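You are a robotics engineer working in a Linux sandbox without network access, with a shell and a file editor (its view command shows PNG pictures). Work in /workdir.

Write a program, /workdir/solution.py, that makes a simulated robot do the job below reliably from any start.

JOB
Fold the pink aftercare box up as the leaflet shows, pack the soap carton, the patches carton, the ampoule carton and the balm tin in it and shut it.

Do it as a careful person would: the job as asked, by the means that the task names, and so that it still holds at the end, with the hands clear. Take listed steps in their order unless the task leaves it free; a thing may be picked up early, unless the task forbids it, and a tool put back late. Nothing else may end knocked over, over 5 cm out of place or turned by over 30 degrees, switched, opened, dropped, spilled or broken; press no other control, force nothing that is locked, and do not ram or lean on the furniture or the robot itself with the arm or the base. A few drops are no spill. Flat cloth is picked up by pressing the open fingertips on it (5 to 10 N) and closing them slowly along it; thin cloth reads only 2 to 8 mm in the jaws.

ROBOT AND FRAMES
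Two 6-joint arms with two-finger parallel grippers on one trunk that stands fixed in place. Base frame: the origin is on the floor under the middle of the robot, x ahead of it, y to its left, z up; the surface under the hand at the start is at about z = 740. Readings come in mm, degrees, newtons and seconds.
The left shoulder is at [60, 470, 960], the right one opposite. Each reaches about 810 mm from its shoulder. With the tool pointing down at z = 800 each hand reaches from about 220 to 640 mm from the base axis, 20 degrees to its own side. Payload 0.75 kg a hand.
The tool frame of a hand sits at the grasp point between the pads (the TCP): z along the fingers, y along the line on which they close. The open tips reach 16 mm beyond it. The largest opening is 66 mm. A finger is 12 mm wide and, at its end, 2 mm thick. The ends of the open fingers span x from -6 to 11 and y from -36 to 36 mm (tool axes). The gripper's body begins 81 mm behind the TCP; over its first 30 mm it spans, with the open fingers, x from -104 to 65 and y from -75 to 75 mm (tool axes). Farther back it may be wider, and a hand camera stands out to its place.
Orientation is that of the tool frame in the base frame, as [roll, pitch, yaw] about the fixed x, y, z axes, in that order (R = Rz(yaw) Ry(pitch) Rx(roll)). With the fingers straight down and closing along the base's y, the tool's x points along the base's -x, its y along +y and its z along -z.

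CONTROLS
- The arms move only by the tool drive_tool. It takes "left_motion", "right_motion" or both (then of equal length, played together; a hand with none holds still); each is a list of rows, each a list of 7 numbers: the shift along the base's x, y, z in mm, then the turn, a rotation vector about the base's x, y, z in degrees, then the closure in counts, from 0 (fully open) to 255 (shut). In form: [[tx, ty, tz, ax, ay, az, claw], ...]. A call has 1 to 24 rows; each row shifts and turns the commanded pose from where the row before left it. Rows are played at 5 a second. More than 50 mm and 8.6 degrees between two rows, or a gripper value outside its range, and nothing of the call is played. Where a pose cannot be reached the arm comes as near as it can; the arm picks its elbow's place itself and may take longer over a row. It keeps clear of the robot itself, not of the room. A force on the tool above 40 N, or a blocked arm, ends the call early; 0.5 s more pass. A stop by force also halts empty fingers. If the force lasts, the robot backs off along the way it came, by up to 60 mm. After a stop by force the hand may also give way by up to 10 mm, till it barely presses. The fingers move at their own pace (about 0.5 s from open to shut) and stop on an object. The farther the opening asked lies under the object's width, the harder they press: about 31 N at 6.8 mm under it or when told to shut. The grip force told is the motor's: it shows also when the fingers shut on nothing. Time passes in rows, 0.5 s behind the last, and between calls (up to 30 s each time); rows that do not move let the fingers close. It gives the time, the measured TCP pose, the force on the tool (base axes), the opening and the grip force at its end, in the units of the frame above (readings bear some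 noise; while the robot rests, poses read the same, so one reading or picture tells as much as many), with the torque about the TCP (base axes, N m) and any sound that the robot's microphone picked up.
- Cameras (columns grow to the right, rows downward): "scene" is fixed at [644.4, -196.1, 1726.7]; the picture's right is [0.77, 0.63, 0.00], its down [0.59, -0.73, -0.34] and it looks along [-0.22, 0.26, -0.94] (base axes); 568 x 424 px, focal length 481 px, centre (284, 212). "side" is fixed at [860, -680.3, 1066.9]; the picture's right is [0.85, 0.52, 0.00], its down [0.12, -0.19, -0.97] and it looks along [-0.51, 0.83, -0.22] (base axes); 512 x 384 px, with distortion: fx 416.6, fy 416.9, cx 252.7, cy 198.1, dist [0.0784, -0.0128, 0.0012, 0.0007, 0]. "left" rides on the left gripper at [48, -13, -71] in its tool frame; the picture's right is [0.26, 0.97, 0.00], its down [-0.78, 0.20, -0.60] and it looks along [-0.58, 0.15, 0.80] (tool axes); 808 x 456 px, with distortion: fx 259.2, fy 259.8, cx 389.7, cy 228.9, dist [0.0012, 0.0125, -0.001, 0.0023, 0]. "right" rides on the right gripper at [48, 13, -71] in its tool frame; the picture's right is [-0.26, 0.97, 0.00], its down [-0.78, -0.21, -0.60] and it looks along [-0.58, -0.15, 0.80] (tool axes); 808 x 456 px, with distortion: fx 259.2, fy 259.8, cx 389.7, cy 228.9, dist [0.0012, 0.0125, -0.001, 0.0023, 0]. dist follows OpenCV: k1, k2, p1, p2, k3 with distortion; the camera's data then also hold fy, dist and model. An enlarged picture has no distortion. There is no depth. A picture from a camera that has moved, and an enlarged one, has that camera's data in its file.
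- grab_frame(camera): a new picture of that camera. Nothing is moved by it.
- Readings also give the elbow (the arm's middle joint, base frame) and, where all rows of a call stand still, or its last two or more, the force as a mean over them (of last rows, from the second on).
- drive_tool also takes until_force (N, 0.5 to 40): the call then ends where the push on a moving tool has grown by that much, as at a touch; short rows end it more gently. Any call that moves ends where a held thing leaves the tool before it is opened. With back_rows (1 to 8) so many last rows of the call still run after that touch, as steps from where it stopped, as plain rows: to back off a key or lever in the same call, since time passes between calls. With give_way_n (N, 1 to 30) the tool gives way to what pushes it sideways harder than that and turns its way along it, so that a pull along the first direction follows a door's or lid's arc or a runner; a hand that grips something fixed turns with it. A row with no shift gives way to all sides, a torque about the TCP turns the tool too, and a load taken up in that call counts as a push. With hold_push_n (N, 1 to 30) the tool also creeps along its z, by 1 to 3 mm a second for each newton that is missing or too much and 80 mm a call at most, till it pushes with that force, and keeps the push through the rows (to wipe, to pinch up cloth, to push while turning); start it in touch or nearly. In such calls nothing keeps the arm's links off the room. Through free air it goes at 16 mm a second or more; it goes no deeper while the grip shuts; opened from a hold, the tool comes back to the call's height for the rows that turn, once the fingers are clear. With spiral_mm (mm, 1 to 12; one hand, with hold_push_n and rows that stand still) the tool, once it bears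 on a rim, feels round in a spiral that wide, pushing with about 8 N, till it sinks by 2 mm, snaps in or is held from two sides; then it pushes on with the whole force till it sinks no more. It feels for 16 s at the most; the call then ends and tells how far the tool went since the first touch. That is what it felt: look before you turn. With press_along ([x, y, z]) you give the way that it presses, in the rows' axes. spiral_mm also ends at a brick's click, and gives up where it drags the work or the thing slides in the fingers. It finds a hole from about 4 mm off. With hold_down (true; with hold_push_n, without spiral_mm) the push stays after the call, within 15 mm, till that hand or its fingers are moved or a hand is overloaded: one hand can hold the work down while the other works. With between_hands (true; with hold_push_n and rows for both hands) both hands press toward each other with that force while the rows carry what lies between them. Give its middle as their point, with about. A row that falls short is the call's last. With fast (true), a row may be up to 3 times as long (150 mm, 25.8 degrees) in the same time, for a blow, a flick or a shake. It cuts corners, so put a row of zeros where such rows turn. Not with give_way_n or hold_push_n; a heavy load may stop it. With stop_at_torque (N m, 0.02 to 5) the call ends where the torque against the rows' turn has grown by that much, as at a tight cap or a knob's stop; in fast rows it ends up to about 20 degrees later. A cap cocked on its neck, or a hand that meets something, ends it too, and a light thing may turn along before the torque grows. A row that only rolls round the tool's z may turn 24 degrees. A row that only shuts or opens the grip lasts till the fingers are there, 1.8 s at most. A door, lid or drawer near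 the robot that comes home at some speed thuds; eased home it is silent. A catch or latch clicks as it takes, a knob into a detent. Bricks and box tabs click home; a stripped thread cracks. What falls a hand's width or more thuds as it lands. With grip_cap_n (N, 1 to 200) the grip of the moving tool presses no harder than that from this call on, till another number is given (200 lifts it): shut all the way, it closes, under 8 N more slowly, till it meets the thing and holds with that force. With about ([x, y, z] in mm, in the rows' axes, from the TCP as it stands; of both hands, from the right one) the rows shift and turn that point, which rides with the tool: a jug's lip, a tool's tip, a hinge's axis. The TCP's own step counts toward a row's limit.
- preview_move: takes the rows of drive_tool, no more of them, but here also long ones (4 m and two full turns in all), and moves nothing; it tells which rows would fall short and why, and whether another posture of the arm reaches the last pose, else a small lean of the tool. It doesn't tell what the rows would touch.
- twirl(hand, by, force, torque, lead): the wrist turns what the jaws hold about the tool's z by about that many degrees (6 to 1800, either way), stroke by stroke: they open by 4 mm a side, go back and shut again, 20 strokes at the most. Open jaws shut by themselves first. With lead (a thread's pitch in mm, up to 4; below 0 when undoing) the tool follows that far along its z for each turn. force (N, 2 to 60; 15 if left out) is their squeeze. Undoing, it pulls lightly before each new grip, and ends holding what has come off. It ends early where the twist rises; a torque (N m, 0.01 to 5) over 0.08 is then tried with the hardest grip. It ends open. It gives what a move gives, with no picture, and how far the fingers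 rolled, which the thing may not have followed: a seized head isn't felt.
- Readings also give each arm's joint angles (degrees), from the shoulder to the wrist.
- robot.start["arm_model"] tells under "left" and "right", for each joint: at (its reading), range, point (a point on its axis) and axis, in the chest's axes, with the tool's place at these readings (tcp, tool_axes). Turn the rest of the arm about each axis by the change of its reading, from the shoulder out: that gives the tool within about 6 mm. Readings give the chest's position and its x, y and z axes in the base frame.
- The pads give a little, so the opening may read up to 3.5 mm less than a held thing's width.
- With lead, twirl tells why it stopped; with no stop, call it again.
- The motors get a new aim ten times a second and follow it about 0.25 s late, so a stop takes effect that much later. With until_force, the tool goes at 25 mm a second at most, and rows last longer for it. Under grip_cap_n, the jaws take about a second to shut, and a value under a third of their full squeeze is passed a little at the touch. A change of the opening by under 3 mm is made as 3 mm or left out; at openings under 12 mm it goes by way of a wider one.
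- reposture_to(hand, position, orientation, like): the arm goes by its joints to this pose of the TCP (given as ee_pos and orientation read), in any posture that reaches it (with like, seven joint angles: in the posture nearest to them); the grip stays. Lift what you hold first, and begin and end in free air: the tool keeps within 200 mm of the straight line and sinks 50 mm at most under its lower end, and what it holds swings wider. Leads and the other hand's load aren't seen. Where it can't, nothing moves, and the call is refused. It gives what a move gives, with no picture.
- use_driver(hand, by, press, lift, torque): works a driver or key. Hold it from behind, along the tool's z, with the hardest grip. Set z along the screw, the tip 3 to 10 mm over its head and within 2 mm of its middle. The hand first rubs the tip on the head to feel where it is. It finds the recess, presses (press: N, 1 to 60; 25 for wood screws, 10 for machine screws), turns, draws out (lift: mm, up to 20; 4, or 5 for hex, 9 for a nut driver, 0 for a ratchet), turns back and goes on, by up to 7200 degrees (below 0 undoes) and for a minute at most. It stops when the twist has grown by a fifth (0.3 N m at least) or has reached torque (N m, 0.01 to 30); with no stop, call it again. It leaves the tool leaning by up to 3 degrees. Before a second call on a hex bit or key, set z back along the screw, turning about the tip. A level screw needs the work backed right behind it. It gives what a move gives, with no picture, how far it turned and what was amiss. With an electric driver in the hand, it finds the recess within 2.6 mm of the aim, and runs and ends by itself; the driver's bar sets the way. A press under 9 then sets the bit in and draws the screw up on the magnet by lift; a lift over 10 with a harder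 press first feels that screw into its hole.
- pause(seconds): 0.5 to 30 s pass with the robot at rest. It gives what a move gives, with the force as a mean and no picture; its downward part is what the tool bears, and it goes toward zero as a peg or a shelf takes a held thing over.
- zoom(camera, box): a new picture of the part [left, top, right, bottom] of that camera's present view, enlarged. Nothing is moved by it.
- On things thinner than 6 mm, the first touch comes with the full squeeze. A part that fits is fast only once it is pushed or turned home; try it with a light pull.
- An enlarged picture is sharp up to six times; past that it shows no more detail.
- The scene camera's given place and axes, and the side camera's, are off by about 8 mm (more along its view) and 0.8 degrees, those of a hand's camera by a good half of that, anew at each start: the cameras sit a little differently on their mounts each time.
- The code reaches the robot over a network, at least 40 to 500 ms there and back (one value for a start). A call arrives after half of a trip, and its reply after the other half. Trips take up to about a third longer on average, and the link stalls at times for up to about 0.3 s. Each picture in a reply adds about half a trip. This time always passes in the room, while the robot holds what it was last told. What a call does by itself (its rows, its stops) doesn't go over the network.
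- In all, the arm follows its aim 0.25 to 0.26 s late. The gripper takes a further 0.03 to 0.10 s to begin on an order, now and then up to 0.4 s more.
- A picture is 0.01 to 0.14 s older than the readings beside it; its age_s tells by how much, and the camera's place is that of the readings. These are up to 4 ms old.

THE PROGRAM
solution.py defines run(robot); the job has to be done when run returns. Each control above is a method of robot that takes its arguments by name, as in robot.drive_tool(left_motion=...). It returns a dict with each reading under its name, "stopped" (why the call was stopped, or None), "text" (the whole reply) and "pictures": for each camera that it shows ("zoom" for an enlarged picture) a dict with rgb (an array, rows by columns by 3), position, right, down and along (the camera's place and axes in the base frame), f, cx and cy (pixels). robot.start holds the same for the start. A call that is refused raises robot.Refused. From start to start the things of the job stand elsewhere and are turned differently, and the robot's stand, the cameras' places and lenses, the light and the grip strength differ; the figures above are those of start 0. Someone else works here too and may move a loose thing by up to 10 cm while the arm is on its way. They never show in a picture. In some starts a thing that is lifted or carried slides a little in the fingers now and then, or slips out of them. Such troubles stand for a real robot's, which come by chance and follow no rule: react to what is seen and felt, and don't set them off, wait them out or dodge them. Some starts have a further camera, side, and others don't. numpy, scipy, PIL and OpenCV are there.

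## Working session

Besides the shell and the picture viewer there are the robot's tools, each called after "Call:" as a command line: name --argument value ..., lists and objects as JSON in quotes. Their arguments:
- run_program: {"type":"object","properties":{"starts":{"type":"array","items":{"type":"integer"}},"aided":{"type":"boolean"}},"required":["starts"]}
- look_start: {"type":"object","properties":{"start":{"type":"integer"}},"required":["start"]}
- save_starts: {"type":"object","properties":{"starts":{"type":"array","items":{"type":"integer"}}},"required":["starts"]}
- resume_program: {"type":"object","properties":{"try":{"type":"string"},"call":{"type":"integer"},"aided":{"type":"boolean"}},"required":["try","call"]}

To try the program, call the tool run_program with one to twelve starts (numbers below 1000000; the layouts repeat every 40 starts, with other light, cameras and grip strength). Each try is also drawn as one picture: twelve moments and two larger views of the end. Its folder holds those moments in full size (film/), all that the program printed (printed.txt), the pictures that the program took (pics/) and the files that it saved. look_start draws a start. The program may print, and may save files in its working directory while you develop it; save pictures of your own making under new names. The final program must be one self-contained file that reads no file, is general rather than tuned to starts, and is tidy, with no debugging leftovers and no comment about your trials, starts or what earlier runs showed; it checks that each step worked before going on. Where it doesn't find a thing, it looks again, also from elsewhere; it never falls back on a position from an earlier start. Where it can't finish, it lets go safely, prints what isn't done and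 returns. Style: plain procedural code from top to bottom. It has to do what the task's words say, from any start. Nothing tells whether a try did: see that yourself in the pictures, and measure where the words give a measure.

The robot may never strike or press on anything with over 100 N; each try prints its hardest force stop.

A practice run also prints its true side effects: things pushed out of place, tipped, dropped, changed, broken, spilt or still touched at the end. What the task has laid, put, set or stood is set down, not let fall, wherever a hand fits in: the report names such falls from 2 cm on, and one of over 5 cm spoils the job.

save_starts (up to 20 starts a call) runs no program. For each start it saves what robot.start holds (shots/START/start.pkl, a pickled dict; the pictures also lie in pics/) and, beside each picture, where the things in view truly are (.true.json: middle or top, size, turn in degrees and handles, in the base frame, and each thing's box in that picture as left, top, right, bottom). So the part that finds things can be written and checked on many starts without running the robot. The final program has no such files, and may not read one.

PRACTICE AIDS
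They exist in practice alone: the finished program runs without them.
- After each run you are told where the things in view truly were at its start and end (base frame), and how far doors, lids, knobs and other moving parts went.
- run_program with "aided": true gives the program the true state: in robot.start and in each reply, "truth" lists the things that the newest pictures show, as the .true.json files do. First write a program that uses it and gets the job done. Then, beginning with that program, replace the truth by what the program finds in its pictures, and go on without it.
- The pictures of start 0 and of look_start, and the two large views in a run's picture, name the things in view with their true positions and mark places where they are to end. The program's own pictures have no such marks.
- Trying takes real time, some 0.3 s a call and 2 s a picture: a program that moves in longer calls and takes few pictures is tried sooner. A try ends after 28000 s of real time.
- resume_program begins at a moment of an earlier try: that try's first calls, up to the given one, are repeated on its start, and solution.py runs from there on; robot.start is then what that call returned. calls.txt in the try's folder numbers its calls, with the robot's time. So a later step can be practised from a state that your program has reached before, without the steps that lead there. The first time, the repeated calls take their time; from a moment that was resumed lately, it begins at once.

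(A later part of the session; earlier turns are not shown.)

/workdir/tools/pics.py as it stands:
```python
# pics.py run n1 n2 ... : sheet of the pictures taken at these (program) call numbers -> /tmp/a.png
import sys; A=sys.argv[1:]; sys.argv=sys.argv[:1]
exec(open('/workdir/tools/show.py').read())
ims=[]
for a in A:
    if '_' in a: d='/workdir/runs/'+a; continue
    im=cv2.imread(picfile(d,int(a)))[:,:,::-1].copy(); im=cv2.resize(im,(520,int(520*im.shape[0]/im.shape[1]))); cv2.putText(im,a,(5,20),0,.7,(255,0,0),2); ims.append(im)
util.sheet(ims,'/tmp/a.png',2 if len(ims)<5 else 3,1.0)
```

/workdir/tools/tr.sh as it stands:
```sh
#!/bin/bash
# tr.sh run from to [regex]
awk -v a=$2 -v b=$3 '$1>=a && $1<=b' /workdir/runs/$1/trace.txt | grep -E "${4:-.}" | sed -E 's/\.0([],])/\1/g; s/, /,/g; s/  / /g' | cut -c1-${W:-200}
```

View /tmp/a.png

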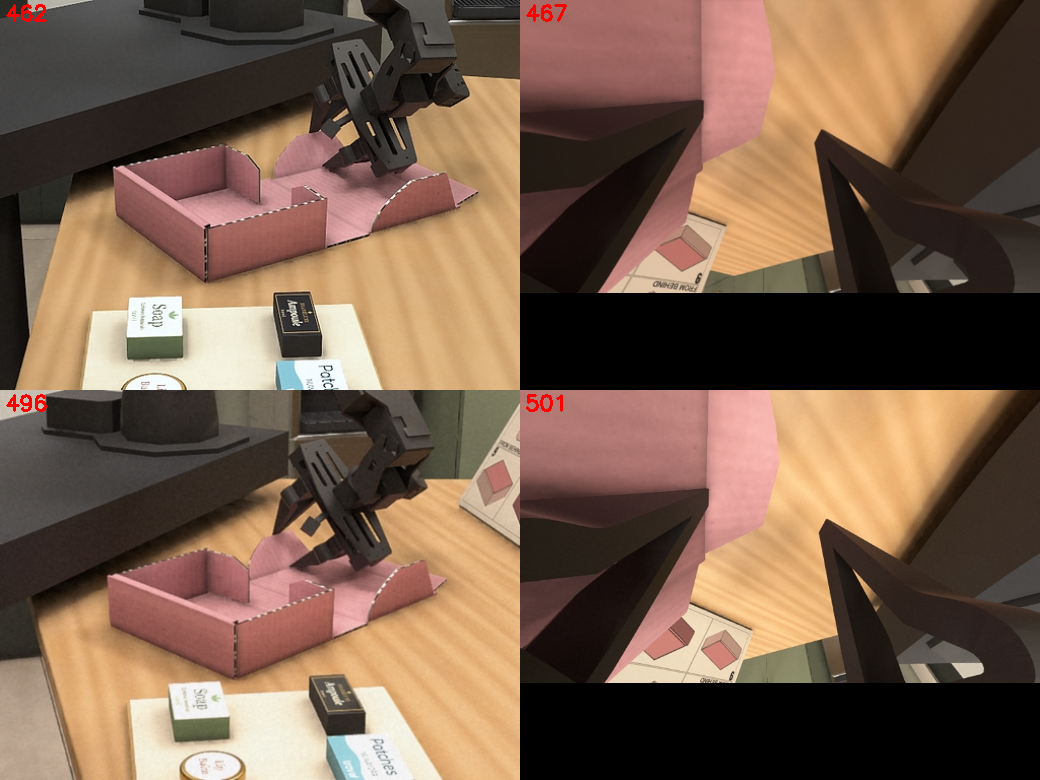

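```bash
cd /workdir && python tools/catch2.py 094 | cut -c1-620; python tools/catch2.py 093 | cut -c1-420;  grep -n "PANELS = " -A22 prog/a_geometry.py
```

```text
left side 71:9>-2,-2,-2@50/25 72:8>-2,-2,-2@50/25 74:6>-2,-2,-2@50/25 75:7>-2,-2,-2@50/25 76:7>-2,-2,-2@50/25 77:6>-2,-2,-2@50/24 78:5>-2,-2,-2@50/25 79:6>-2,-2,-2@50/25 80:2>-2,-2,-2@50/25 81:6>-2,-2,-2@50/25 82:8>-3,-3,-3@50/25

right side 71:8>6,-45,-50@8/8 71:7>-3,-3,-3@59/31 72:10>-38,-50,-50@8/8 72:8>-3,-4,-4@58/31 74:8>7,-10,-50@9/9 74:7>-4,-4,-4@60/32 75:8>-23,-50,-50@8/8 75:8>-3,-3,-3@58/31 76:8>-40,-50,-50@7/7 76:6>-3,-3,-3@58/30 77:9>-50,-50,-50@7/7 77:9>-3,-4,-4@57/30 78:9>-16,-50,-50@8/8 78:7>-4,-4,-4@59/31 79:9>7,-19,-50@9/9 79:8>-4,-4,-4@61/32 80:8>-50,-50,-50@5/5 80:10>-3,-3,-3@54/28 81:8>6,-17,-50@9/9 81:10>-3,-3,-3@60/32 82:10>4,-36,-50@9/9

inner wall 71:3>-41,-48,-48@6/6 71:1>-3,-3,-3@53/27 72:-1>-48,-48,-48@3/3 72:-1>-2,-2,-2@50/25 74:4>1,-4,-4@48/24 75:-0>-2,-2,-2@47/23 76:-0>-2,-2,-2@50/24 77:2>-2,-3,-3@48/23 78:1>-2,-2,-2@46/22 79:1>-2,-2,-2@47/23 80:1>-2,-2,-3@47/22 81:1>-2,-2,-2@48/23 82:2>-2,-2,-2@48/24

right wing 71:4>-42,-42,-42@3/4 71:6>-3,-3,-3@56/29 72:9>1,-35,-42@9/9 72:7>-3,-4,-4@62/33 74:5>4,-2,-2@24/? 74:6>-3,-3,-3@62/34 75:7>-42,-42,-42@-/0 75:6>5,-2,-2@24/7 75:5>-3,-3,-3@59/32 76:6>4,-16,-42@8/7 76:5>-3,-3,-3@60/31 77:5>-2,-2,-2@24/? 77:5>-3,-3,-3@60/32 78:8>-1,-2,-2@24/9 78:7>-3,-3,-3@60/32 79:8>1,-2,-2@25/9 79:8>-3,-4,-4@61/33 80:4>-2,-2,-42@5/? 80:4>-3,-3,-3@58/30 81:7>6,-17,-41@8/8 81:6>-3,-3,-3@60/32 82:8>-2,-2,-2@24/9 82:7>-3,-3,-3@61/33

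left wing 71:7>-2,-2,-2@52/27 72:7>-2,-2,-2@51/27 74:6>-2,-2,-2@51/27 75:6>-2,-2,-2@52/28 76:6>-2,-2,-2@52/28 77:4>-2,-2,-2@52/27 78:9>-3,-3,-3@52/27 79:5>-2,-2,-2@51/27 80:6>-2,-3,-3@52/27 81:5>-2,-2,-2@52/28 82:5>-2,-2,-2@52/28

flap 71:6>-3,-4,-4@52/26 72:4>-4,-4,-4@50/26 75:6>-4,-4,-4@51/26 76:6>-4,-4,-4@52/27 79:3>-4,-4,-4@51/26 80:6>-4,-4,-4@52/26 81:9>-4,-4,-4@52/27

right wing 44:8>-2,-2,-2@24/9 44:6>-3,-3,-3@61/33 61:4>-34,-42,-42@4/5 61:3>-3,-3,-3@56/30 62:6>0,-2,-2@24/8 62:7>-3,-4,-4@60/32 64:4>3,-18,-42@7/7 64:5>-3,-3,-3@59/30 67:10>3,-2,-2@24/10 67:7>-3,-3,-3@63/34 68:10>3,-29,-42@8/8 68:8>-3,-3,-3@60/32 69:7>5,-2,-2@24/10 69:7>-3,-3,-3@62/33 70:8>6,-2,-42@8/8 70:8>-3,-3,-3@59/30

left wing 44:8>-2,-2,-2@52/27 61:8>-3,-3,-3@52/27 62:6>-2,-3,-3@51/26 64:9>-2,-2,-2@52/26 67:6>-2,-3,-3@51/26 68:6>-3,-3,-3@50/25 69:5>-2,-3,-3@51/26 70:8>-3,-3,-3@52/26

flap 44:6>-3,-3,-3@53/27 61:4>-4,-4,-4@52/26 62:6>-3,-3,-3@53/27 64:6>-4,-4,-4@52/27 67:4>-4,-4,-4@51/26 68:6>-3,-3,-3@52/26 69:6>-4,-4,-4@53/27 70:4>-3,-3,-3@52/26

171:PANELS = {
172-    'floor': (None, None, None, both_halves([(86.5, -66.5), (86.5, 66.5)])),
173-    'left side': ('floor', (-86.5, 0), (-1, 0), mirrored(SIDE)),
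174-    'right side': ('floor', (86.5, 0), (1, 0), SIDE),
175-    'left front ear': ('left side', (0, -63.3), (0, -1), ear_outline(-1, -1)),
176-    'right front ear': ('right side', (0, -63.3), (0, -1), ear_outline(1, -1)),
177-    'left back ear': ('left side', (0, 63.3), (0, 1), ear_outline(-1, 1)),
178-    'right back ear': ('right side', (0, 63.3), (0, 1), ear_outline(1, 1)),
179-    'front wall': ('floor', (0, -66.5), (0, -1), both_halves([(87.3, -117.7), (87.3, -66.5)])),
180-    'wall top': ('front wall', (0, -117.7), (0, -1), both_halves([(83, -124.5), (83, -117.7)])),
181-    'inner wall': ('wall top', (0, -124.5), (0, -1), both_halves(
182-        [(29.5, -173), (32.3, -176), (62.3, -176), (65, -173), (80, -173), (83, -124.5)])),
183-    'back wall': ('floor', (0, 66.5), (0, 1), both_halves([(85.8, 66.5), (85.8, 117.5)])),
184-    'lid': ('back wall', (0, 117.5), (0, 1), both_halves([(82.2, 117.5), (82.2, 240.7)])),
185-    'left wing': ('lid', (-82.2, 0), (-1, 0), mirrored(WING)),
186-    'right wing': ('lid', (82.2, 0), (1, 0), WING),
187-    'flap': ('lid', (0, 240.7), (0, 1), both_halves([(76.3, 240.7), (64.7, 283.7)])),
188-}
189-NAMES = list(PANELS)
190-CREASE_AXIS = {name: np.cross([*panel[2], 0], UP) for name, panel in PANELS.items() if panel[0]}
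191-
192-
193-def ancestry(name):
```

```bash
cd /workdir && cat prog/g_back.py; ls runs/092_start64 | head -30
```

```text
# ---------------------------------------------------------------- the back wall and the lid

BACK_PLACE = (361, 96, -18)   # where the box lies while its back is folded


def carry(x, y, yaw, down=2):
    """Slides the held box to this place, and holds it down there with that force."""
    go(30, right=wall_pose(HOLD, 2, squeeze=SHUT))
    state['box'] = flat_frame(x, y, yaw)
    go(40, right=[wall_pose(HOLD, 2, squeeze=SHUT), wall_pose(HOLD, down, squeeze=SHUT)])


def let_front_go():
    go(30, right=wall_pose(HOLD, 2, squeeze=SHUT))
    go(60, right=[wall_pose(HOLD, width=30)] * 4 + [wall_pose(85, width=30)])
    resync('right')


def shift_box(x, y, yaw, leeway):
    """Moves the box, once its front wall stands, unless it lies about here already."""
    if box_shift(flat_frame(x, y, yaw)) > leeway:
        park('left')
        hold_front()
        carry(x, y, yaw)
        let_front_go()
        park('right')


def fold_back_ears():
    park('left')
    hold_front()
    carry(*BACK_PLACE, 14)
    fold_ear('left back ear')
    fold_ear('right back ear')
    park('left')
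    let_front_go()
    park('right')


def fold_wings():
    for name in ('right wing', 'left wing'):
        fold_flat(name, 90, lambda: shift_box(*BACK_PLACE, 18))


def fold_flap():
    """The flap is creased only part of the way: its spring against the front wall keeps the lid shut."""
    fold_flat('flap', 52, lambda: shift_box(*BACK_PLACE, 28))


def lid_point(wall, total, r, out=0):
    """The point r along the lid and that far off its middle plane, on the outside."""
    return np.array([0, 66.5, 1.2]) + 51 * slope(wall) + r * slope(total) + out * slope(total - 90)


def lid_angles():
    return state['angles']['back wall'], state['angles']['back wall'] + state['angles']['lid']


# how the lid may stand: on its way up, sprung open again, or shut
SHUT_LID = {'back wall': 88, 'lid': 94, 'flap': 85}
LID_STAGES = [{'back wall': wall, 'lid': lid} for wall, lid in (
    (0, 0), (12, 0), (24, 0), (36, 0), (48, 0), (10, 30), (10, 45), (20, 15), (35, 20), (50, 15), (50, 30), (38, 38))] + [
    {'back wall': 51, 'lid': 50, 'flap': flap} for flap in (30, 45, 60, 80)] + [SHUT_LID]


def look_at_lid(still=False):
    approach('left', lambda: pose((-40, 110, 250), lean(15, -5), (-1, 0, 0), OPEN), LID_STAGES + around('flap', 10), still)


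def lift_lid():
    """The left hand lifts the lid by its flap and keeps it taut, so that the crease under the back wall breaks."""
    def at(angles, width, out=0, pull=0, squeeze=0):
        wall, total = angles
        way = total - 0.16 * wall + state['angles']['flap']
        tip = lid_point(wall, total, 123.2) + (24 + out) * slope(way)
        return pose(tip, -slope(way - 0.12 * wall), (-1, 0, 0), width, push=pull * slope(total), squeeze=squeeze)

    start, bent = lid_angles(), max(0, state['angles']['lid'])
    top, rest = (60, 72 + bent / 3), (29, 35 + bent / 2)
    travel('left', at(start, 30, 70))
    go(60, left=at(start, 30))
    go(30, cap=15, left=[at(start, 3, squeeze=SHUT)] * 2)
    go(60, left=[at(angles, 3, pull=min(7, 3 + bent / 6), squeeze=SHUT) for angles in np.linspace(start, top, 8)])
    wait(5)
    go(60, left=[at(angles, 3, squeeze=SHUT) for angles in np.linspace(top, rest, 4)])
    go(60, left=[at(rest, 30)] * 4 + [at(rest, 30, 60)])
    resync('left')
    state['angles'].update({'back wall': 26.0, 'lid': 2 + bent / 2})


def push_lid_up():
    """The shut fingers of the left hand get under the lid, and push it up till the back wall stands."""
    wall, start = lid_angles()

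    def at(total, push=0, off=(0, 0, 0)):
        tilt = np.clip(113 - total, 22, 48)
        out = 1.2 + max(0, 38 * np.tan(np.radians(108 - tilt - total))) * (total < 100)
        across = slope(-tilt)
        tip = lid_point(np.interp(total, (start, 104), (wall, 88)), total, 85, out)
        tip += 5 * across * np.sign(across @ slope(total - 90))
        return pose(tip + off, lean(0, -tilt), (0, -1, 0), push=push * slope(total + 90))

    behind = 45 * slope(max(start, 35) - 15) + (0, 15, 0)
    rise('left', 220)
    travel('left', at(start, off=behind + 110 * UP))
    go(left=[at(start, off=behind - 5 * UP), at(start, off=8 * slope(start - 90))])
    go(50, left=[at(total, 1.5) for total in np.linspace(start, 104, 8)])
    wait(2)
    go(60, left=[at(total) for total in (90, 75, 60, 50)] + [at(50, off=(0, 55, 20)), at(50, off=(0, 55, 120))])
    resync('left')
    state['angles'].update({'back wall': 48.0, 'lid': 4.0})


def raise_back():
    """Folds the back wall up, which springs back half way, and slides the box to where it is packed."""
    shift_box(*BACK_PLACE, 20)
    park('left')
    pin('right', (0, 8), lean(0, 30), (-1, 0, 0))
    for tries in range(6):
        look_at_lid()
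        wall = lid_angles()[0]
        if wall > 38 - tries:
            park('left')
            unpin('right')
            return shift_box(*PACKING_PLACE, 10)
        if wall < 17:
            lift_lid()
        else:
            push_lid_up()
    raise Trouble('the back wall does not come up')
calls.txt
film
film.png
log.txt
looks.pkl
pics
printed.txt
solution.py
st_0.pkl
st_1.pkl
st_2.pkl
st_3.pkl
st_4.pkl
st_5.pkl
st_6.pkl
st_7.pkl
trace.txt
```

```bash
cd /workdir && diff <(sed -n '/^def shut_on_edge/,/^def stroke_plan/p;/^def corner_pose/,/^def settle_front/p' runs/092_start64/solution.py) <(sed -n '/^def shut_on_edge/,/^def stroke_plan/p;/^def corner_pose/,/^def settle_front/p' solution.py); cat tools/tuck.py; python tools/tuck.py 094 | cut -c1-230 | awk 'c[$1]++<2'; python tools/tuck.py 092 | cut -c1-230
```

```text
18c18
<         end_pinch(name, inset, 5)
---
>         end_pinch(name, inset, 5, [pinch_pose(name, inset, 5, OPEN, 8)])
25,26c25,28
<     if reading('left', 'gripper_width') > span - 20:
<         wait(4)
---
>     # the inner tip has slid into the crease, and would wedge there if the hand pulled it back
>     inset, width = tip_inset(name), reading('left', 'gripper_width')
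>     go(20, left=pinch_pose(name, inset, tilt, width, 19, squeeze=SHUT))
>     wait(3)
28,30c30
<     if not caught:
<         go(left=pinch_pose(name, inset, tilt, path[-1].width, up=5, squeeze=SHUT))
<     end_pinch(name, inset, tilt)
---
>     end_pinch(name, inset, tilt, [pinch_pose(name, inset, tilt, width + 3, 8), pinch_pose(name, inset, tilt, width + 6, up=4)])
63,65c63,65
< def press_pose(total, push=0, up=0):
<     """The right hand's far fingertip lies on the lid, and its near one is in front of the box."""
<     return pose(lid_point(90, total, 82, 1.2) + up * UP, lean(0, 3), (-1, 0, 0), OPEN, 1, -push * UP)
---
> def press_pose(total, push=0, up=0, width=OPEN):
>     """The right hand's far fingertip lies on the lid, and its near one is in front of it."""
>     return pose(lid_point(90, total, 82, 1.2) + up * UP, lean(0, 3), (-1, 0, 0), width, 1, -push * UP)
92c92
<     if not look('right', around('lid', 20) + LID_STAGES) or lid_angles()[1] < 134:
---
>     if not look('right', [{'lid': lid} for lid in range(42, 75, 4)] + LID_STAGES) or lid_angles()[1] < 134:
97c97,100
<     """The right hand bends the flap, guides it in behind the front wall and presses the lid home."""
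---
>     """The right hand bends the flap, guides it in behind the front wall and presses the lid home.
> 
>     The left hand keeps the box from sliding away, from where it now touches the back wall.
>     """
99c102,103
<     go(right=[tuck_pose(start, flap, off=(0, -20, 45)), tuck_pose(start, flap, off=(0, 2, 25)), tuck_pose(start, flap, off=(0, 0, 5))])
---
>     behind = np.array([0, tip_now('left', 1)[1] - 70.5, 0])
>     go(right=[tuck_pose(start, flap, off=off) for off in ((0, -20, 45), (0, 2, 25), (0, 0, 5))])
101,106c105,114
<         go(40, cap=30, right=tuck_pose(start, flap + share * (98 - flap), 6.5 * share),
<            left=backing_pose(44 - 24 * share, 5 * share))
<     bear_down('right', [tuck_pose(total, now, 7) for total, now in ((150, 104), (155, 107), (159, 107), (163, 105), (167, 102))
<                         if total > start], 40, 5)
<     go(40, right=[press_pose(167, 2)] + [press_pose(total, 3) for total in (172, 177)] + [press_pose(182, 7)],
<        left=backing_pose(20, 2, (0, 0, 3)))
---
>         go(40, cap=30, right=tuck_pose(start, flap + share * (102 - flap), 6.5 * share),
>            left=backing_pose(44 - 24 * share, 5 * share, behind))
>     for deeper in (0, 5, 10):
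>         go(25, right=[tuck_pose(max(start, total), now, 7, (0, deeper, 0))
>                       for total, now in ((150, 110), (155, 115), (159, 115), (163, 113), (167, 108), (167, 108))])
>         if off_aim('right')[2] < 7:
>             break
>     else:
>         raise Trouble('the flap lands on the front wall')
>     go(40, right=[press_pose(173, 3, width=50), press_pose(177, 3), press_pose(182, 7)], left=backing_pose(20, 2, behind + 3 * UP))
108c116
<     go(30, right=[press_pose(180), press_pose(180, up=20)], left=backing_pose(44, off=(0, 25, 20)))
---
>     go(30, right=[press_pose(180), press_pose(180, up=20)], left=backing_pose(44, off=(0, 30, 20)))
import sys,glob,re,numpy as np
for d in sorted(glob.glob('/workdir/runs/'+sys.argv[1]+'*')):
    tr={int(l.split()[0]):l for l in open(d+'/trace.txt')}; L=open(d+'/log.txt').readlines()
    def rear(n):
        m=re.search(r' l \[(.*?)\] off \[(.*?)\].*? w ([\d.]+)',tr[n]); return f"{float(m[1].split(',')[1])+float(m[3])/2*.669:.0f}({float(m[2].split(',')[1]):.0f})" if m else ''
    for i,l in enumerate(L):
        m=re.match(r' look (\d+) swing_lid_over r',l)
        if not m or 'FAILED' in l: continue
        n=int(m[1]); a=eval(re.search(r'(\[\S*\]) err',l)[1]); e=re.search(r'err (\[\S*\])',l)
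        if not e: continue
        t0=np.array(a)-eval(e[1]); t1=None
        for k in L[i+1:]:
            e=re.search(r'(\[\S*\]) err (\[\S*\])',k)
            if e: t1=np.array(eval(e[1]))-eval(e[2]); break
        ya=np.radians(t0[2]); slide=(t1-t0)[:2]@(-np.sin(ya),np.cos(ya))
        ns=[]; k=n+1
        while k in tr and re.search('tuck_flap|bear_down',tr[k]): ns.append(k); k+=1
        offs=[re.search(r' r \[.*?\] off \[(.*?)\]',tr[k]) for k in ns]
        print(d[-3:],'rear',rear(n-1),*[rear(k) for k in ns if ' l [' in tr[k]][:4],f'slide {slide:.0f}',*re.findall(r'(?:bw|lid|fl)=\S+',l),'| r y',*[f"{float(o[1].split(',')[1]):.0f}" for o in offs if o][:12],'z',*[f"{float(o[1].split(',')[2]):.0f}" for o in offs if o][3:12],'FAIL' if 'PRINT' in L[i+2] else '')
t71 rear 74(6) 67(-1) 67(-2) 67(-2) slide -31 bw=90(90) lid=62(61) fl=51(51) | r y -2 -0 0 0 5 7 7 z 1 8 9 10 FAIL
t71 rear 74(5) 68(-1) 66(-3) 65(-4) slide -32 bw=92(90) lid=57(59) fl=54(55) | r y -0 1 2 2 6 7 7 z 2 9 9 9 FAIL
t56 rear 77(9) 71(2) 71(2) 71(2) 67(-2) slide -13 bw=92(90) lid=58(60) fl=55(55) | r y -1 -0 -1 -0 0 0 2 3 3 -0 -0 z -1 4 -0 1 1 2 5 5 
t57 rear 75(7) 68(-1) 68(-1) 67(-2) 67(-2) slide -12 bw=90(90) lid=57(56) fl=52(52) | r y -1 -2 1 1 0 1 1 -0 0 1 -1 -0 z 0 -3 4 2 -2 0 0 -1 -1 
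t58 rear 77(8) 75(6) 72(3) 71(2) 68(-1) slide -20 bw=91(90) lid=60(61) fl=49(49) | r y -1 -1 0 -0 0 0 1 1 2 10 10 z 0 5 3 0 -0 0 21 21 
t58 rear 76(7) 75(6) 73(4) 71(2) 68(-1) slide -17 bw=94(90) lid=51(55) fl=77(72) | r y -1 -2 -1 2 1 4 2 3 2 3 1 1 z -1 -1 5 -0 1 1 2 6 6 
t59 rear 78(9) 72(4) 70(2) 68(-1) 67(-2) slide -16 bw=91(90) lid=56(56) fl=49(50) | r y 1 -2 -1 1 2 2 1 3 3 3 0 1 z 2 2 6 -2 2 2 2 6 6 
t60 rear 71(3) 66(-3) 66(-2) 67(-2) 65(-3) slide -12 bw=90(90) lid=58(57) fl=50(50) | r y -1 -2 1 1 3 2 1 1 1 -0 -0 z -0 2 3 0 -0 -0 -0 -0 
t61 rear 75(6) 70(2) 68(-1) 66(-2) 64(-5) slide -16 bw=87(90) lid=63(58) fl=50(50) | r y -4 -4 -2 -1 -0 1 2 2 1 -4 -3 z -2 -1 2 2 2 2 4 4 
t63 rear 74(6) 68(-0) 68(-1) 67(-2) 66(-2) slide -8 bw=91(90) lid=59(59) fl=53(52) | r y -0 2 2 2 4 3 2 -0 1 1 0 0 z 0 2 4 2 -3 0 -1 -1 -1 
t65 rear 74(5) 66(-3) 66(-3) 66(-3) 66(-3) slide -9 bw=91(90) lid=57(57) fl=51(51) | r y 0 -0 -0 1 4 4 4 3 3 -0 0 z 0 2 2 1 0 1 -2 -2 
t66 rear 69(0) 64(-5) 63(-6) 60(-9) slide 3 bw=91(90) lid=49(49) fl=47(47) | r y 1 -1 3 4 5 4 3 3 5 3 3 3 z -1 4 1 -1 2 9 5 5 5 FAIL
t66 rear 69(-0) 65(-4) 62(-7) 60(-9) slide 1 bw=87(83) lid=61(64) fl=52(54) | r y -2 -2 3 3 2 4 0 2 1 4 4 4 z -0 -4 6 -2 4 3 11 11 11 FAIL
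t66 rear 69(0) 64(-4) 62(-7) 60(-9) slide -1 bw=89(83) lid=57(63) fl=78(54) | r y -0 2 3 4 2 4 4 3 4 3 3 3 z -1 -5 4 3 2 7 5 5 5 FAIL
t66 rear 69(1) 64(-5) 61(-8) 59(-10) 65(-3) slide -2 bw=85(83) lid=61(61) fl=52(54) | r y 2 -0 3 3 4 4 4 4 4 0 1 z -2 2 2 1 0 2 -1 -2 Traceback (most recent call last):
  File "/workdir/tools/tuck.py", line 15, in <module>
    ya=np.radians(t0[2]); slide=(t1-t0)[:2]@(-np.sin(ya),np.cos(ya))
                                 ~~^~~
TypeError: unsupported operand type(s) for -: 'NoneType' and 'int'
```

```bash
cd /workdir && for s in 71 72 75 76 79 80 81; do n=$(grep 'swing_lid_over r' runs/094_start$s/log.txt | head -1| awk '{print $2}'); echo "== $s"; grep -A2 'swing_lid_over r' runs/094_start$s/log.txt | head -1 | cut -c1-150; W=175 tools/tr.sh 094_start$s $((n-1)) $((n+8)) | sed -E 's/ g [0-9.]+//g; s/tuck_flap//' | sed -n '1p;5,8p'; done; python tools/pics.py 094_start71 $(grep 'swing_lid_over r' runs/094_start71/log.txt | head -1| awk '{print $2}')
```

```text
== 71
 look 826 swing_lid_over r   139/0.97/0.7 [350,58,-42] err [-8,4,1] nudge 0.1 rbe=85(90) bw=90(90) lid=62(61) fl=51(51)
825 look l [-0.5,55.2,52.9] off [-0.5,5.6,-3.6] F [1,2,3] w 57.2/57 r [1,-120.3,131.6] off [1,-0.3,1.6] F [0,-4,-1] w 66.1/66
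830  l [-2,57.8,52] off [-1.7,-2.1,-3.1] F [-6,5,6] w 28.1/26 r [-1.5,-27.5,91.4] off [-1.5,0.2,1.3] F [2,-17,2] w 44.8/44
831  r [2.6,-26.4,73.2] off [2.6,5.1,8.4] F [-2,6,-1] w 44.3/44
832  r [4.1,-19.5,74] off [4.1,6.9,9.1] F [-1,7,-0] w 44.3/44
833  r [4.5,-14.7,74.6] off [4.5,6.8,9.8] F [-2,7,-1] w 42.7/44
== 72
 look 857 swing_lid_over r   122/0.96/0.8 [347,59,-42] err [4,4,1] nudge 0.1 bw=91(90) lid=60(60) fl=53(52)
856 look l [-1.6,55.7,52.7] off [-1.7,6.2,-3.8] F [0,1,3] w 56.9/57 r [-2.9,-119.6,131.9] off [-2.8,0.3,1.9] F [2,-4,0] w 65.9/66
861  l [-3.1,59.2,51.1] off [-2.9,-0.5,-4] F [-7,5,5] w 27.4/26 r [-1.5,-27.1,90.2] off [-1.6,-0.2,-2.1] F [2,-18,0] w 45.0/44
862  r [1.5,-25.7,70] off [1.5,5.8,5.2] F [-3,7,0] w 44.3/44
863  l [-2.8,57.7,51.9] off [-2.5,-2.1,-6.2] F [2,2,-5] w 25.9/26 r [1.7,-49.7,46.6] off [1.7,-1.3,-2.2] F [1,-1,9] w 65.9/66
864  l [-2.8,57.7,51.9] off [-2.5,-2.1,-6.2] F [3,1,-4] w 25.9/26 r [1.7,-49.5,46.6] off [1.7,-1.1,-2.2] F [2,-0,9] w 65.9/66
== 75
 look 861 swing_lid_over r   149/0.96/0.7 [350,62,-41] err [3,-2,0] nudge 0.1 bw=91(90) lid=58(58) fl=45(46)
860 look l [0.4,52.5,54.4] off [0.3,2.9,-2] F [-2,-0,4] w 56.9/57 r [1.8,-117.8,132.1] off [1.9,2.1,2.1] F [2,-2,-1] w 65.9/66
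865  l [-1,54.8,52.3] off [-1,1.1,-2.8] F [-7,4,5] w 28.5/26 r [1.3,-23.2,97.8] off [1.2,2,1] F [2,-17,1] w 44.5/44
866  r [5,-24.7,73.9] off [5,6.7,9] F [-2,7,-1] w 43.7/44
867  r [6.1,-18.5,75] off [6,7.8,10.1] F [-1,9,0] w 43.7/44
868  r [6.9,-12.9,74.3] off [6.8,8.5,9.4] F [-3,8,-1] w 43.7/44
== 76
 look 851 swing_lid_over r   140/0.96/0.7 [351,59,-41] err [4,-1,-1] nudge 0.1 bw=85(90) lid=66(60) fl=48(48)
850 look l [-0.6,55.2,53.7] off [-0.7,5.7,-2.8] F [-5,1,5] w 57.2/57 r [0.4,-117.5,135.6] off [0.4,2.5,5.6] F [2,-3,-1] w 65.8/66
855  l [0.2,57.4,53] off [0.3,-1.3,-2.1] F [-6,5,6] w 27.0/26 r [-0.4,-23.1,95.8] off [-0.6,4.1,4.6] F [2,-17,1] w 44.7/44
856  r [2.6,-24.6,75.3] off [2.5,7,10.5] F [-2,7,-1] w 44.2/44
857  r [4.4,-18.8,76.1] off [4.4,7.7,11.2] F [-2,8,0] w 44.2/44
858  r [5.4,-13.8,75.1] off [5.3,7.5,10.2] F [-2,9,1] w 44.2/44
== 79
 look 851 swing_lid_over r   145/0.96/0.7 [347,58,-42] err [-2,4,0] nudge 0.1 wt=84(79) bw=91(90) lid=59(60) fl=51(52)
850 look l [-5,49.3,53.2] off [-4.9,-0.2,-3.4] F [-2,-1,4] w 56.9/57 r [1.1,-118.1,133.8] off [1.2,1.8,3.8] F [3,-5,0] w 65.8/66
855  l [-4.9,48.6,53.2] off [-4.8,-3.1,-1.9] F [-6,3,7] w 27.8/26 r [0,-24.8,94.7] off [-0,1.4,1] F [2,-17,1] w 44.5/44
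856  r [4.7,-24.7,74.8] off [4.7,6.6,9.9] F [-2,8,-1] w 44.2/44
857  r [5.3,-18.7,75.2] off [5.3,7.7,10.3] F [-2,8,-2] w 44.2/44
858  r [5.7,-13.7,74.3] off [5.7,7.7,9.4] F [-2,9,-1] w 44.2/44
== 80
 look 884 swing_lid_over r   157/0.96/0.8 [348,55,-42] err [3,-0,1] nudge 0.1 wt=84(78) bw=90(90) lid=56(54) fl=51(50)
883 look l [-2.3,50,52.8] off [-2.3,0.4,-3.7] F [4,2,3] w 56.6/57 r [-0.7,-121,132.1] off [-0.7,-1.1,2.1] F [2,-5,-1] w 65.8/66
888  l [-3.1,49.6,52.7] off [-2.9,-4.8,-2.4] F [-8,3,6] w 26.9/26 r [1.2,-23.4,104.4] off [1.1,-0.7,1.5] F [3,-17,2] w 44.9/44
889  r [1.6,-29.5,71] off [1.6,2.2,6.2] F [-3,6,-1] w 44.8/44
890  l [-3.9,52,52.4] off [-3.6,-2.4,-5.7] F [3,-0,-3] w 26.0/26 r [1.7,-49.2,48.2] off [1.7,-0.7,-0.7] F [0,4,8] w 66.0/66
891  l [-3.9,52,52.4] off [-3.6,-2.4,-5.7] F [3,1,-4] w 26.0/26 r [1.8,-48.8,48.2] off [1.8,-0.4,-0.6] F [-1,6,7] w 66.0/66
== 81
 look 853 swing_lid_over r   151/0.96/0.7 [347,57,-42] err [-1,0,0] nudge 0.1 wt=80(86) bw=90(90) lid=59(58) fl=52(53)
852 look l [-2.7,53.4,55.4] off [-2.7,3.9,-1.1] F [-4,-0,6] w 57.6/57 r [-0.2,-121.6,131.2] off [-0.2,-1.6,1.2] F [3,-4,-2] w 65.5/66
857  l [-2.8,56.8,53.7] off [-2.7,-1.9,-1.4] F [-6,3,7] w 27.4/26 r [-0.7,-25.2,97.5] off [-0.8,0.3,1.3] F [2,-16,2] w 44.3/44
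858  r [0.6,-27.7,73.6] off [0.6,3.8,8.7] F [-3,8,-1] w 43.9/44
859  r [3,-21.4,74.4] off [3.1,5.1,9.5] F [-1,8,-2] w 43.9/44
860  r [4.4,-15.2,74.4] off [4.4,6.2,9.5] F [-2,9,-1] w 43.9/44
```

View /workdir/runs/094_start71/film.png

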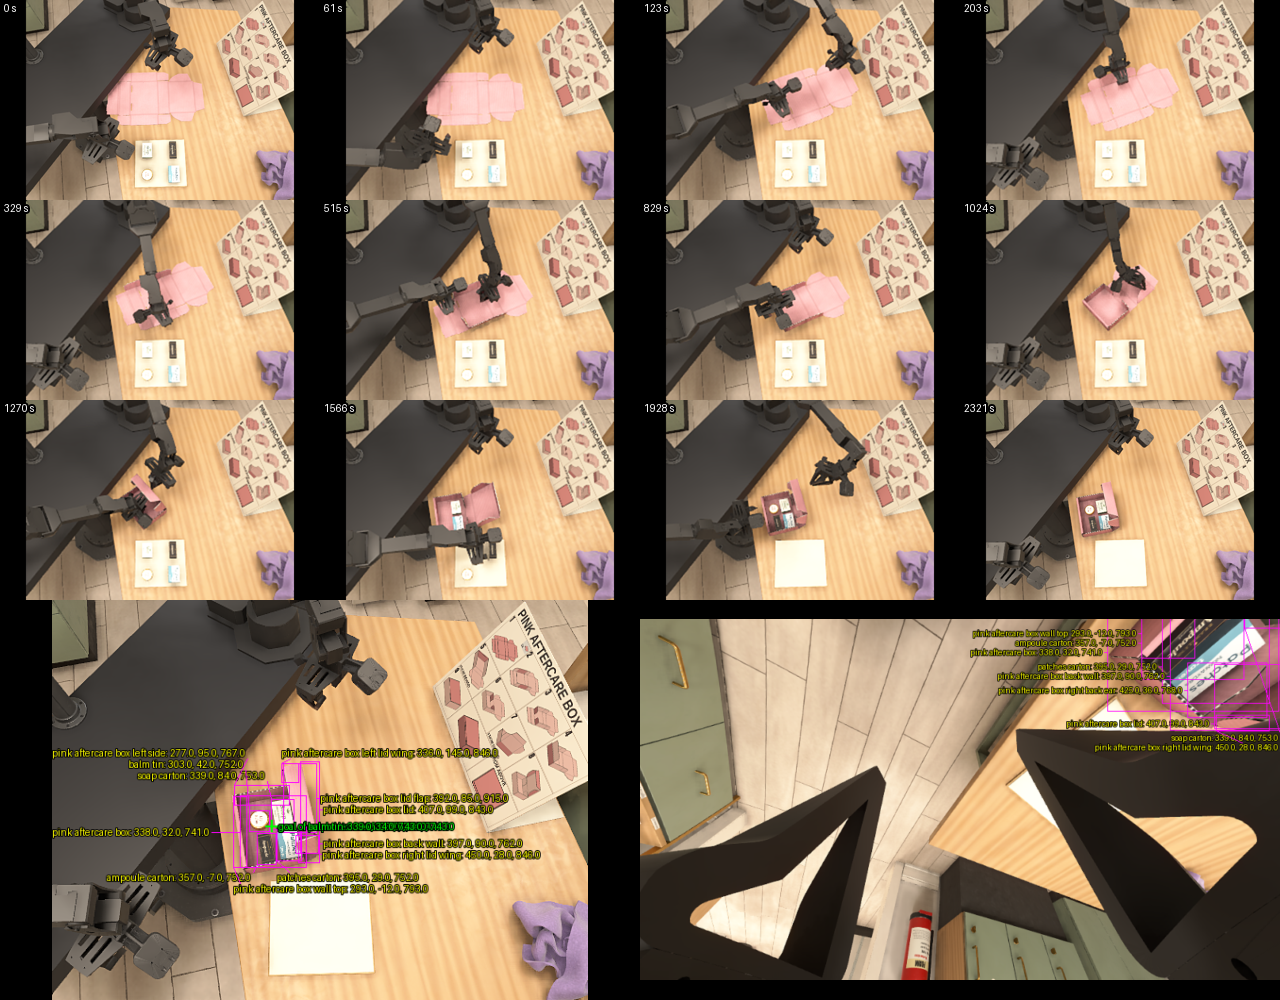

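```bash
cd /workdir && cat prog/d_looking.py; head -30 runs/094_start73/log.txt | cut -c1-200; grep -n "bear_down" prog/*.py
```

```text
# ---------------------------------------------------------------- looking with the hands

# The finger on the tool's +y side, with y counted from half the opening: three straight stretches
# of its outline as the hand's camera sees it (both ends, and the way out), and its bulk.
FINGER_OUTLINE = [((9.2, 2.5, 14), (13.2, 11.1, -6), (1, 0.3, 0.3)),
                  ((6.9, -0.5, 16), (1.1, -0.5, 16), (0, -1, 0.3)),
                  ((-1.9, -0.2, 13), (-16.7, 3.8, -29), (-0.5, -1, 0))]
FINGER_BULK = np.array([(8.8, -0.5, 16), (-0.8, -0.5, 16), (8.8, 1.6, 16), (18, 22, -30), (-17, 4, -30),
                        (-23, 5.5, -47), (-23, 26, -47), (24, 26, -47)])


def hand_view(hand):
    """A new picture from this hand's camera, with the fingers and what they hold taken out of it."""
    picture = state['robot'].grab_frame(camera=hand)['pictures'][hand]
    p, R = chain(arms[hand]['model'], true_joints(hand))[:2]
    R_mount, t_mount = arms[hand]['mount']
    view = make_view(picture, R @ R_mount, p + R @ t_mount)
    half = reading(hand, 'gripper_width') / 2
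    bulks = [(FINGER_BULK + (0, half, 0)) * (1, finger, 1) for finger in (1, -1)]
    if arms[hand]['holds']:
        bulks.append(np.array([TIP + (x, y, z) for x in (-40, 40) for y in (-half - 3, half + 3) for z in (-15, 10)]))
    mask = np.zeros(view['open'].shape, np.uint8)
    for points in bulks:
        pixels = to_pixels(view, (points - t_mount) @ R_mount)[0]
        cv2.fillConvexPoly(mask, cv2.convexHull(np.round(pixels).astype(np.int32)), 1)
    hide(view, mask)
    view['clear'] = 1.0 - cv2.dilate(mask, np.ones((5, 5), np.uint8))
    return view


def fit_mount(hand, view):
    """Finds how the camera sits on the hand from the outline of the open fingers."""
    points, along, outward = [], [], []
    for finger in (1, -1):
        for a, b, out in FINGER_OUTLINE:
            line = (np.linspace(a, b, 11) + (0, OPEN / 2, 0)) * (1, finger, 1)
            points += list(line)
            along += [unit(line[1] - line[0])] * len(line)
            outward += [np.multiply(out, (1, finger, 1))] * len(line)
    points, along, outward = np.array(points), np.array(along), np.array(outward)
    R0, t0 = arms[hand]['mount']
    normals = edge_normals(view, (points - t0) @ R0, along @ R0, outward @ R0)[2]
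    shifts = np.mgrid[-16:17:2, -16:17:2, -16:17:2].reshape(3, -1).T
    pixels = to_pixels(view, (points - t0 - shifts[:, None]) @ R0)[0]
    light = np.log(view['light'] + 20)
    contrast = np.clip(sample(light, pixels + 4 * normals) - sample(light, pixels - 4 * normals), -1, 0.8)
    change = np.r_[shifts[contrast.sum(1).argmax()], np.zeros(3)]
    stiffness = 1 / np.array([5, 5, 5, 0.3, 0.3, 0.3]) ** 2
    for reach in (7, 4, 3, 3):
        R, t = rotation(np.radians(change[3:])) @ R0, t0 + change[:3]
        pixels, _, normals = edge_normals(view, (points - t) @ R, along @ R, outward @ R)
        offset, rise = find_steps(-view['light'], np.ones_like(light), pixels, normals, reach)
        gradient = normal_gradient(view, (points - t) @ R, normals) @ R.T
        J = -np.c_[gradient, np.radians(np.cross(points - t, gradient))]
        step, _, miss = robust_step(J, offset, 1.0 * (rise > 25), reach, stiffness, change)
        change += step
    if np.mean((rise > 25) & (np.abs(miss) < 1)) < 0.8:
        return False
    arms[hand]['mount'] = rotation(np.radians(change[3:])) @ R0, t0 + change[:3]
    return True


def facing_pose(hand, target, distance, forward, sideways, roll):
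    """The pose whose camera has this point in the clear, at that distance.

    The fingers lean away from the shoulder and to the left by these angles, and are rolled about their line.
    """
    outward = unit((target - SHOULDER[hand]) * (1, 1, 0))
    z = np.array([outward, np.cross(UP, outward), UP]).T @ lean(forward, sideways)
    R = tool_axes(z, turned(UP, roll) @ -outward)
    eye = target - distance * R @ unit((-0.28, 0, 1))
    return Pose(eye - R @ (48, 0, -71), R, OPEN, np.zeros(6), 0)


def box_is_held():
    return reading('right', 'grip_force') > 4 and reading('right', 'gripper_width') > 4 and not arms['right']['holds']


def weigh_in(hand, fit, still):
    """Refines the estimate by one sighting of the box, which must lie flat on the table.

    still says that the box has not been touched since the last look. Returns whether the sighting made sense.
    """
    R, t = fit['box']
    if not still:
        forget(PLACE, (30, 30, 15))
    box = state['box'] if still else flat_frame(t[0], t[1], yaw_of(R))
    p, _, J, _ = chain(arms[hand]['model'], true_joints(hand))
    H = np.zeros((6, 27))
    H[:, OFFSETS[hand]] = H[:, NUDGES[hand]] = np.vstack([np.radians(J[:3] + np.cross(J[3:].T, t - p).T), J[3:]])
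    H[[0, 1, 5], PLACE] = -np.eye(3)
    miss = np.r_[t - box[1], np.degrees(rotation_vector(R @ box[0].T))]
    axes = np.kron(np.eye(2), R)
    # a box that is held by its front wall may rock by some degrees about that wall's ridge
    rocking = box_is_held() * axes @ (0, 2.9, 3.3, 3, 0, 0)
    noise = 0.25 * axes @ fit['covariance'] @ axes.T + np.outer(rocking, rocking) + np.diag([0.1] * 3 + [0.005] * 3)
    trust = np.linalg.inv(H @ state['covariance'] @ H.T + noise)
    if miss @ trust @ miss > 60:
        return still and weigh_in(hand, fit, False)
    gain = state['covariance'] @ H.T @ trust
    state['estimate'][PLACE] = *box[1][:2], yaw_of(box[0])
    state['estimate'] -= gain @ miss
    state['covariance'] -= gain @ H @ state['covariance']
    state['box'] = flat_frame(*state['estimate'][PLACE])
    return True


def creases_for(name, angle, share=0.1):
    """The creases' angles when a panel has been folded till it stays at this angle.

    The inner wall hangs on two creases, which share the angle. A side that is folded far bends its ears back.
    """
    if name == 'inner wall':
        return {'wall top': share * angle, name: (1 - share) * angle}
    if name.endswith('side'):
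        return {name: angle} | {name.replace('side', f'{end} ear'): min(0, 1.3 * (77 - angle)) for end in ('front', 'back')}
    return {name: angle}


def fold_of(name):
    return state['angles'][name] + state['angles']['wall top'] * (name == 'inner wall')


def around(name, span):
    """Guesses at how far a panel is folded, this much to either side of what was last known."""
    angle = fold_of(name)
    return [creases_for(name, guess, share) for guess in np.arange(max(min(0, angle), angle - span), angle + span + 1, 10)
            for share in ((0.1, 0.8) if name == 'inner wall' else (1,))]


def see_box(view, guesses, shift, turn, sway):
    """Searches the view for the box, and fits it from each guess at its doubtful creases."""
    angles = state['angles']
    doubtful = [name for name in angles if any(name in guess for guess in guesses)]
    box = search_box(view, state['box'], angles, shift, turn, doubtful) if shift else state['box']
    spreads = {name: 2.0 if abs(angles[name]) > 3 else 0.7 for name in angles} | dict.fromkeys(doubtful, 6.0)
    fits = [fit_box(view, box, angles | guess, spreads, sway) for guess in [{}, *guesses]]
    return max(fits, key=lambda fit: fit['score'])


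def look(hand, guesses=(), still=False):
    """Finds the box and the doubtful creases with this hand's camera. Returns whether it did."""
    state['guesses'] = guesses or state['guesses']
    wait(0.5)
    view = hand_view(hand)
    sway = (5.0, 3.0) if box_is_held() else (3.0, 1.0) if state['calibrated'] else (12.0, 4.0)
    fits = []
    for shift, turn, enough in ((12, 5, 0.88), (0, 0, 0.7), (125, 45, 0.7)):
        fits.append(see_box(view, guesses, shift, turn, sway))
        for fit in sorted(fits, key=lambda fit: -fit['score']):
            if fit['found'] >= 30 and fit['share'] > enough and fit['sure'] < 5 and weigh_in(hand, fit, still):
                state['angles'] = fit['angles']
                return True
    return False


# distance, forward lean, sideways lean and roll for looks from afar
FAR_VIEWS = {'left': [(340, 0, 0, -20), (260, 0, 30, -70), (340, 20, -30, -70), (280, 0, 15, 20), (300, 20, -30, -35)],
             'right': [(260, 20, 0, 35), (340, 35, 30, 35), (300, 30, -15, 0), (260, 35, 15, -20)]}


def far_views(hand):
    """Takes the hand to each of its views from afar that it can reach."""
    for view in FAR_VIEWS[hand]:
        target = state['box'][1] + state['box'][0] @ ((0, 30, 0) if hand == 'left' else (20, -20, 0))
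        target = facing_pose(hand, target + 70 * UP * (state['angles']['back wall'] > 15), *view)
        if within_reach(hand, target):
            travel(hand, target)
            yield


def find_box(hand, guesses=()):
    """Looks for the box from afar, from one place after another."""
    rise(hand, 150)
    if not any(look(hand, guesses) for _ in far_views(hand)):
        raise Trouble('the box is not to be seen')


def box_shift(frame):
    """How far the box lies from this frame, in mm; a degree of turn counts as 2 mm."""
    return max(np.linalg.norm(state['box'][1] - frame[1]), 2 * abs(yaw_of(frame[0].T @ state['box'][0])))


def approach(hand, hover, guesses=(), still=False):
    """Takes the hand to hover(), a pose over the box, and looks, till the box lies where it was thought."""
    for _ in range(4):
        before = state['box']
        travel(hand, hover())
        if not look(hand, guesses, still):
            break
        if box_shift(before) < 20:
            return
    raise Trouble('the box is not to be seen from near')


def calibrate():
    """Finds the blank, how each camera sits on its hand, and the offsets of the joints."""
    state.update(box=flat_frame(340, 125, -45), calibrated=False)
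    for hand in HANDS:
        mounted, seen = False, 0
        for _ in far_views(hand):
            wait(0.5)
            mounted = mounted or fit_mount(hand, hand_view(hand))
            seen += mounted and look(hand, still=seen > 0 or hand == 'right')
        park(hand)
        if seen < 2:
            raise Trouble(f'the {hand} camera does not find the blank')
        forget(OFFSETS[hand], np.zeros(6))
    state['calibrated'] = True
STEP 0 find the blank call 2 t 4
PRINT 39 Could not find the blank: the right camera does not find the blank
PRINT 79 Could not find the blank: the right camera does not find the blank
PRINT 119 Could not find the blank: the right camera does not find the blank
PRINT 159 Could not find the blank: the right camera does not find the blank
PRINT 199 Could not find the blank: the right camera does not find the blank
PRINT 239 Could not find the blank: the right camera does not find the blank
GAVE UP
prog/c_motion.py:203:def bear_down(hand, path, speed, most=14):
prog/f_front.py:185:    bear_down('right', [rolling(total) for total in (162, 180, 195, 210, 225, 240, 255)], 35)
```

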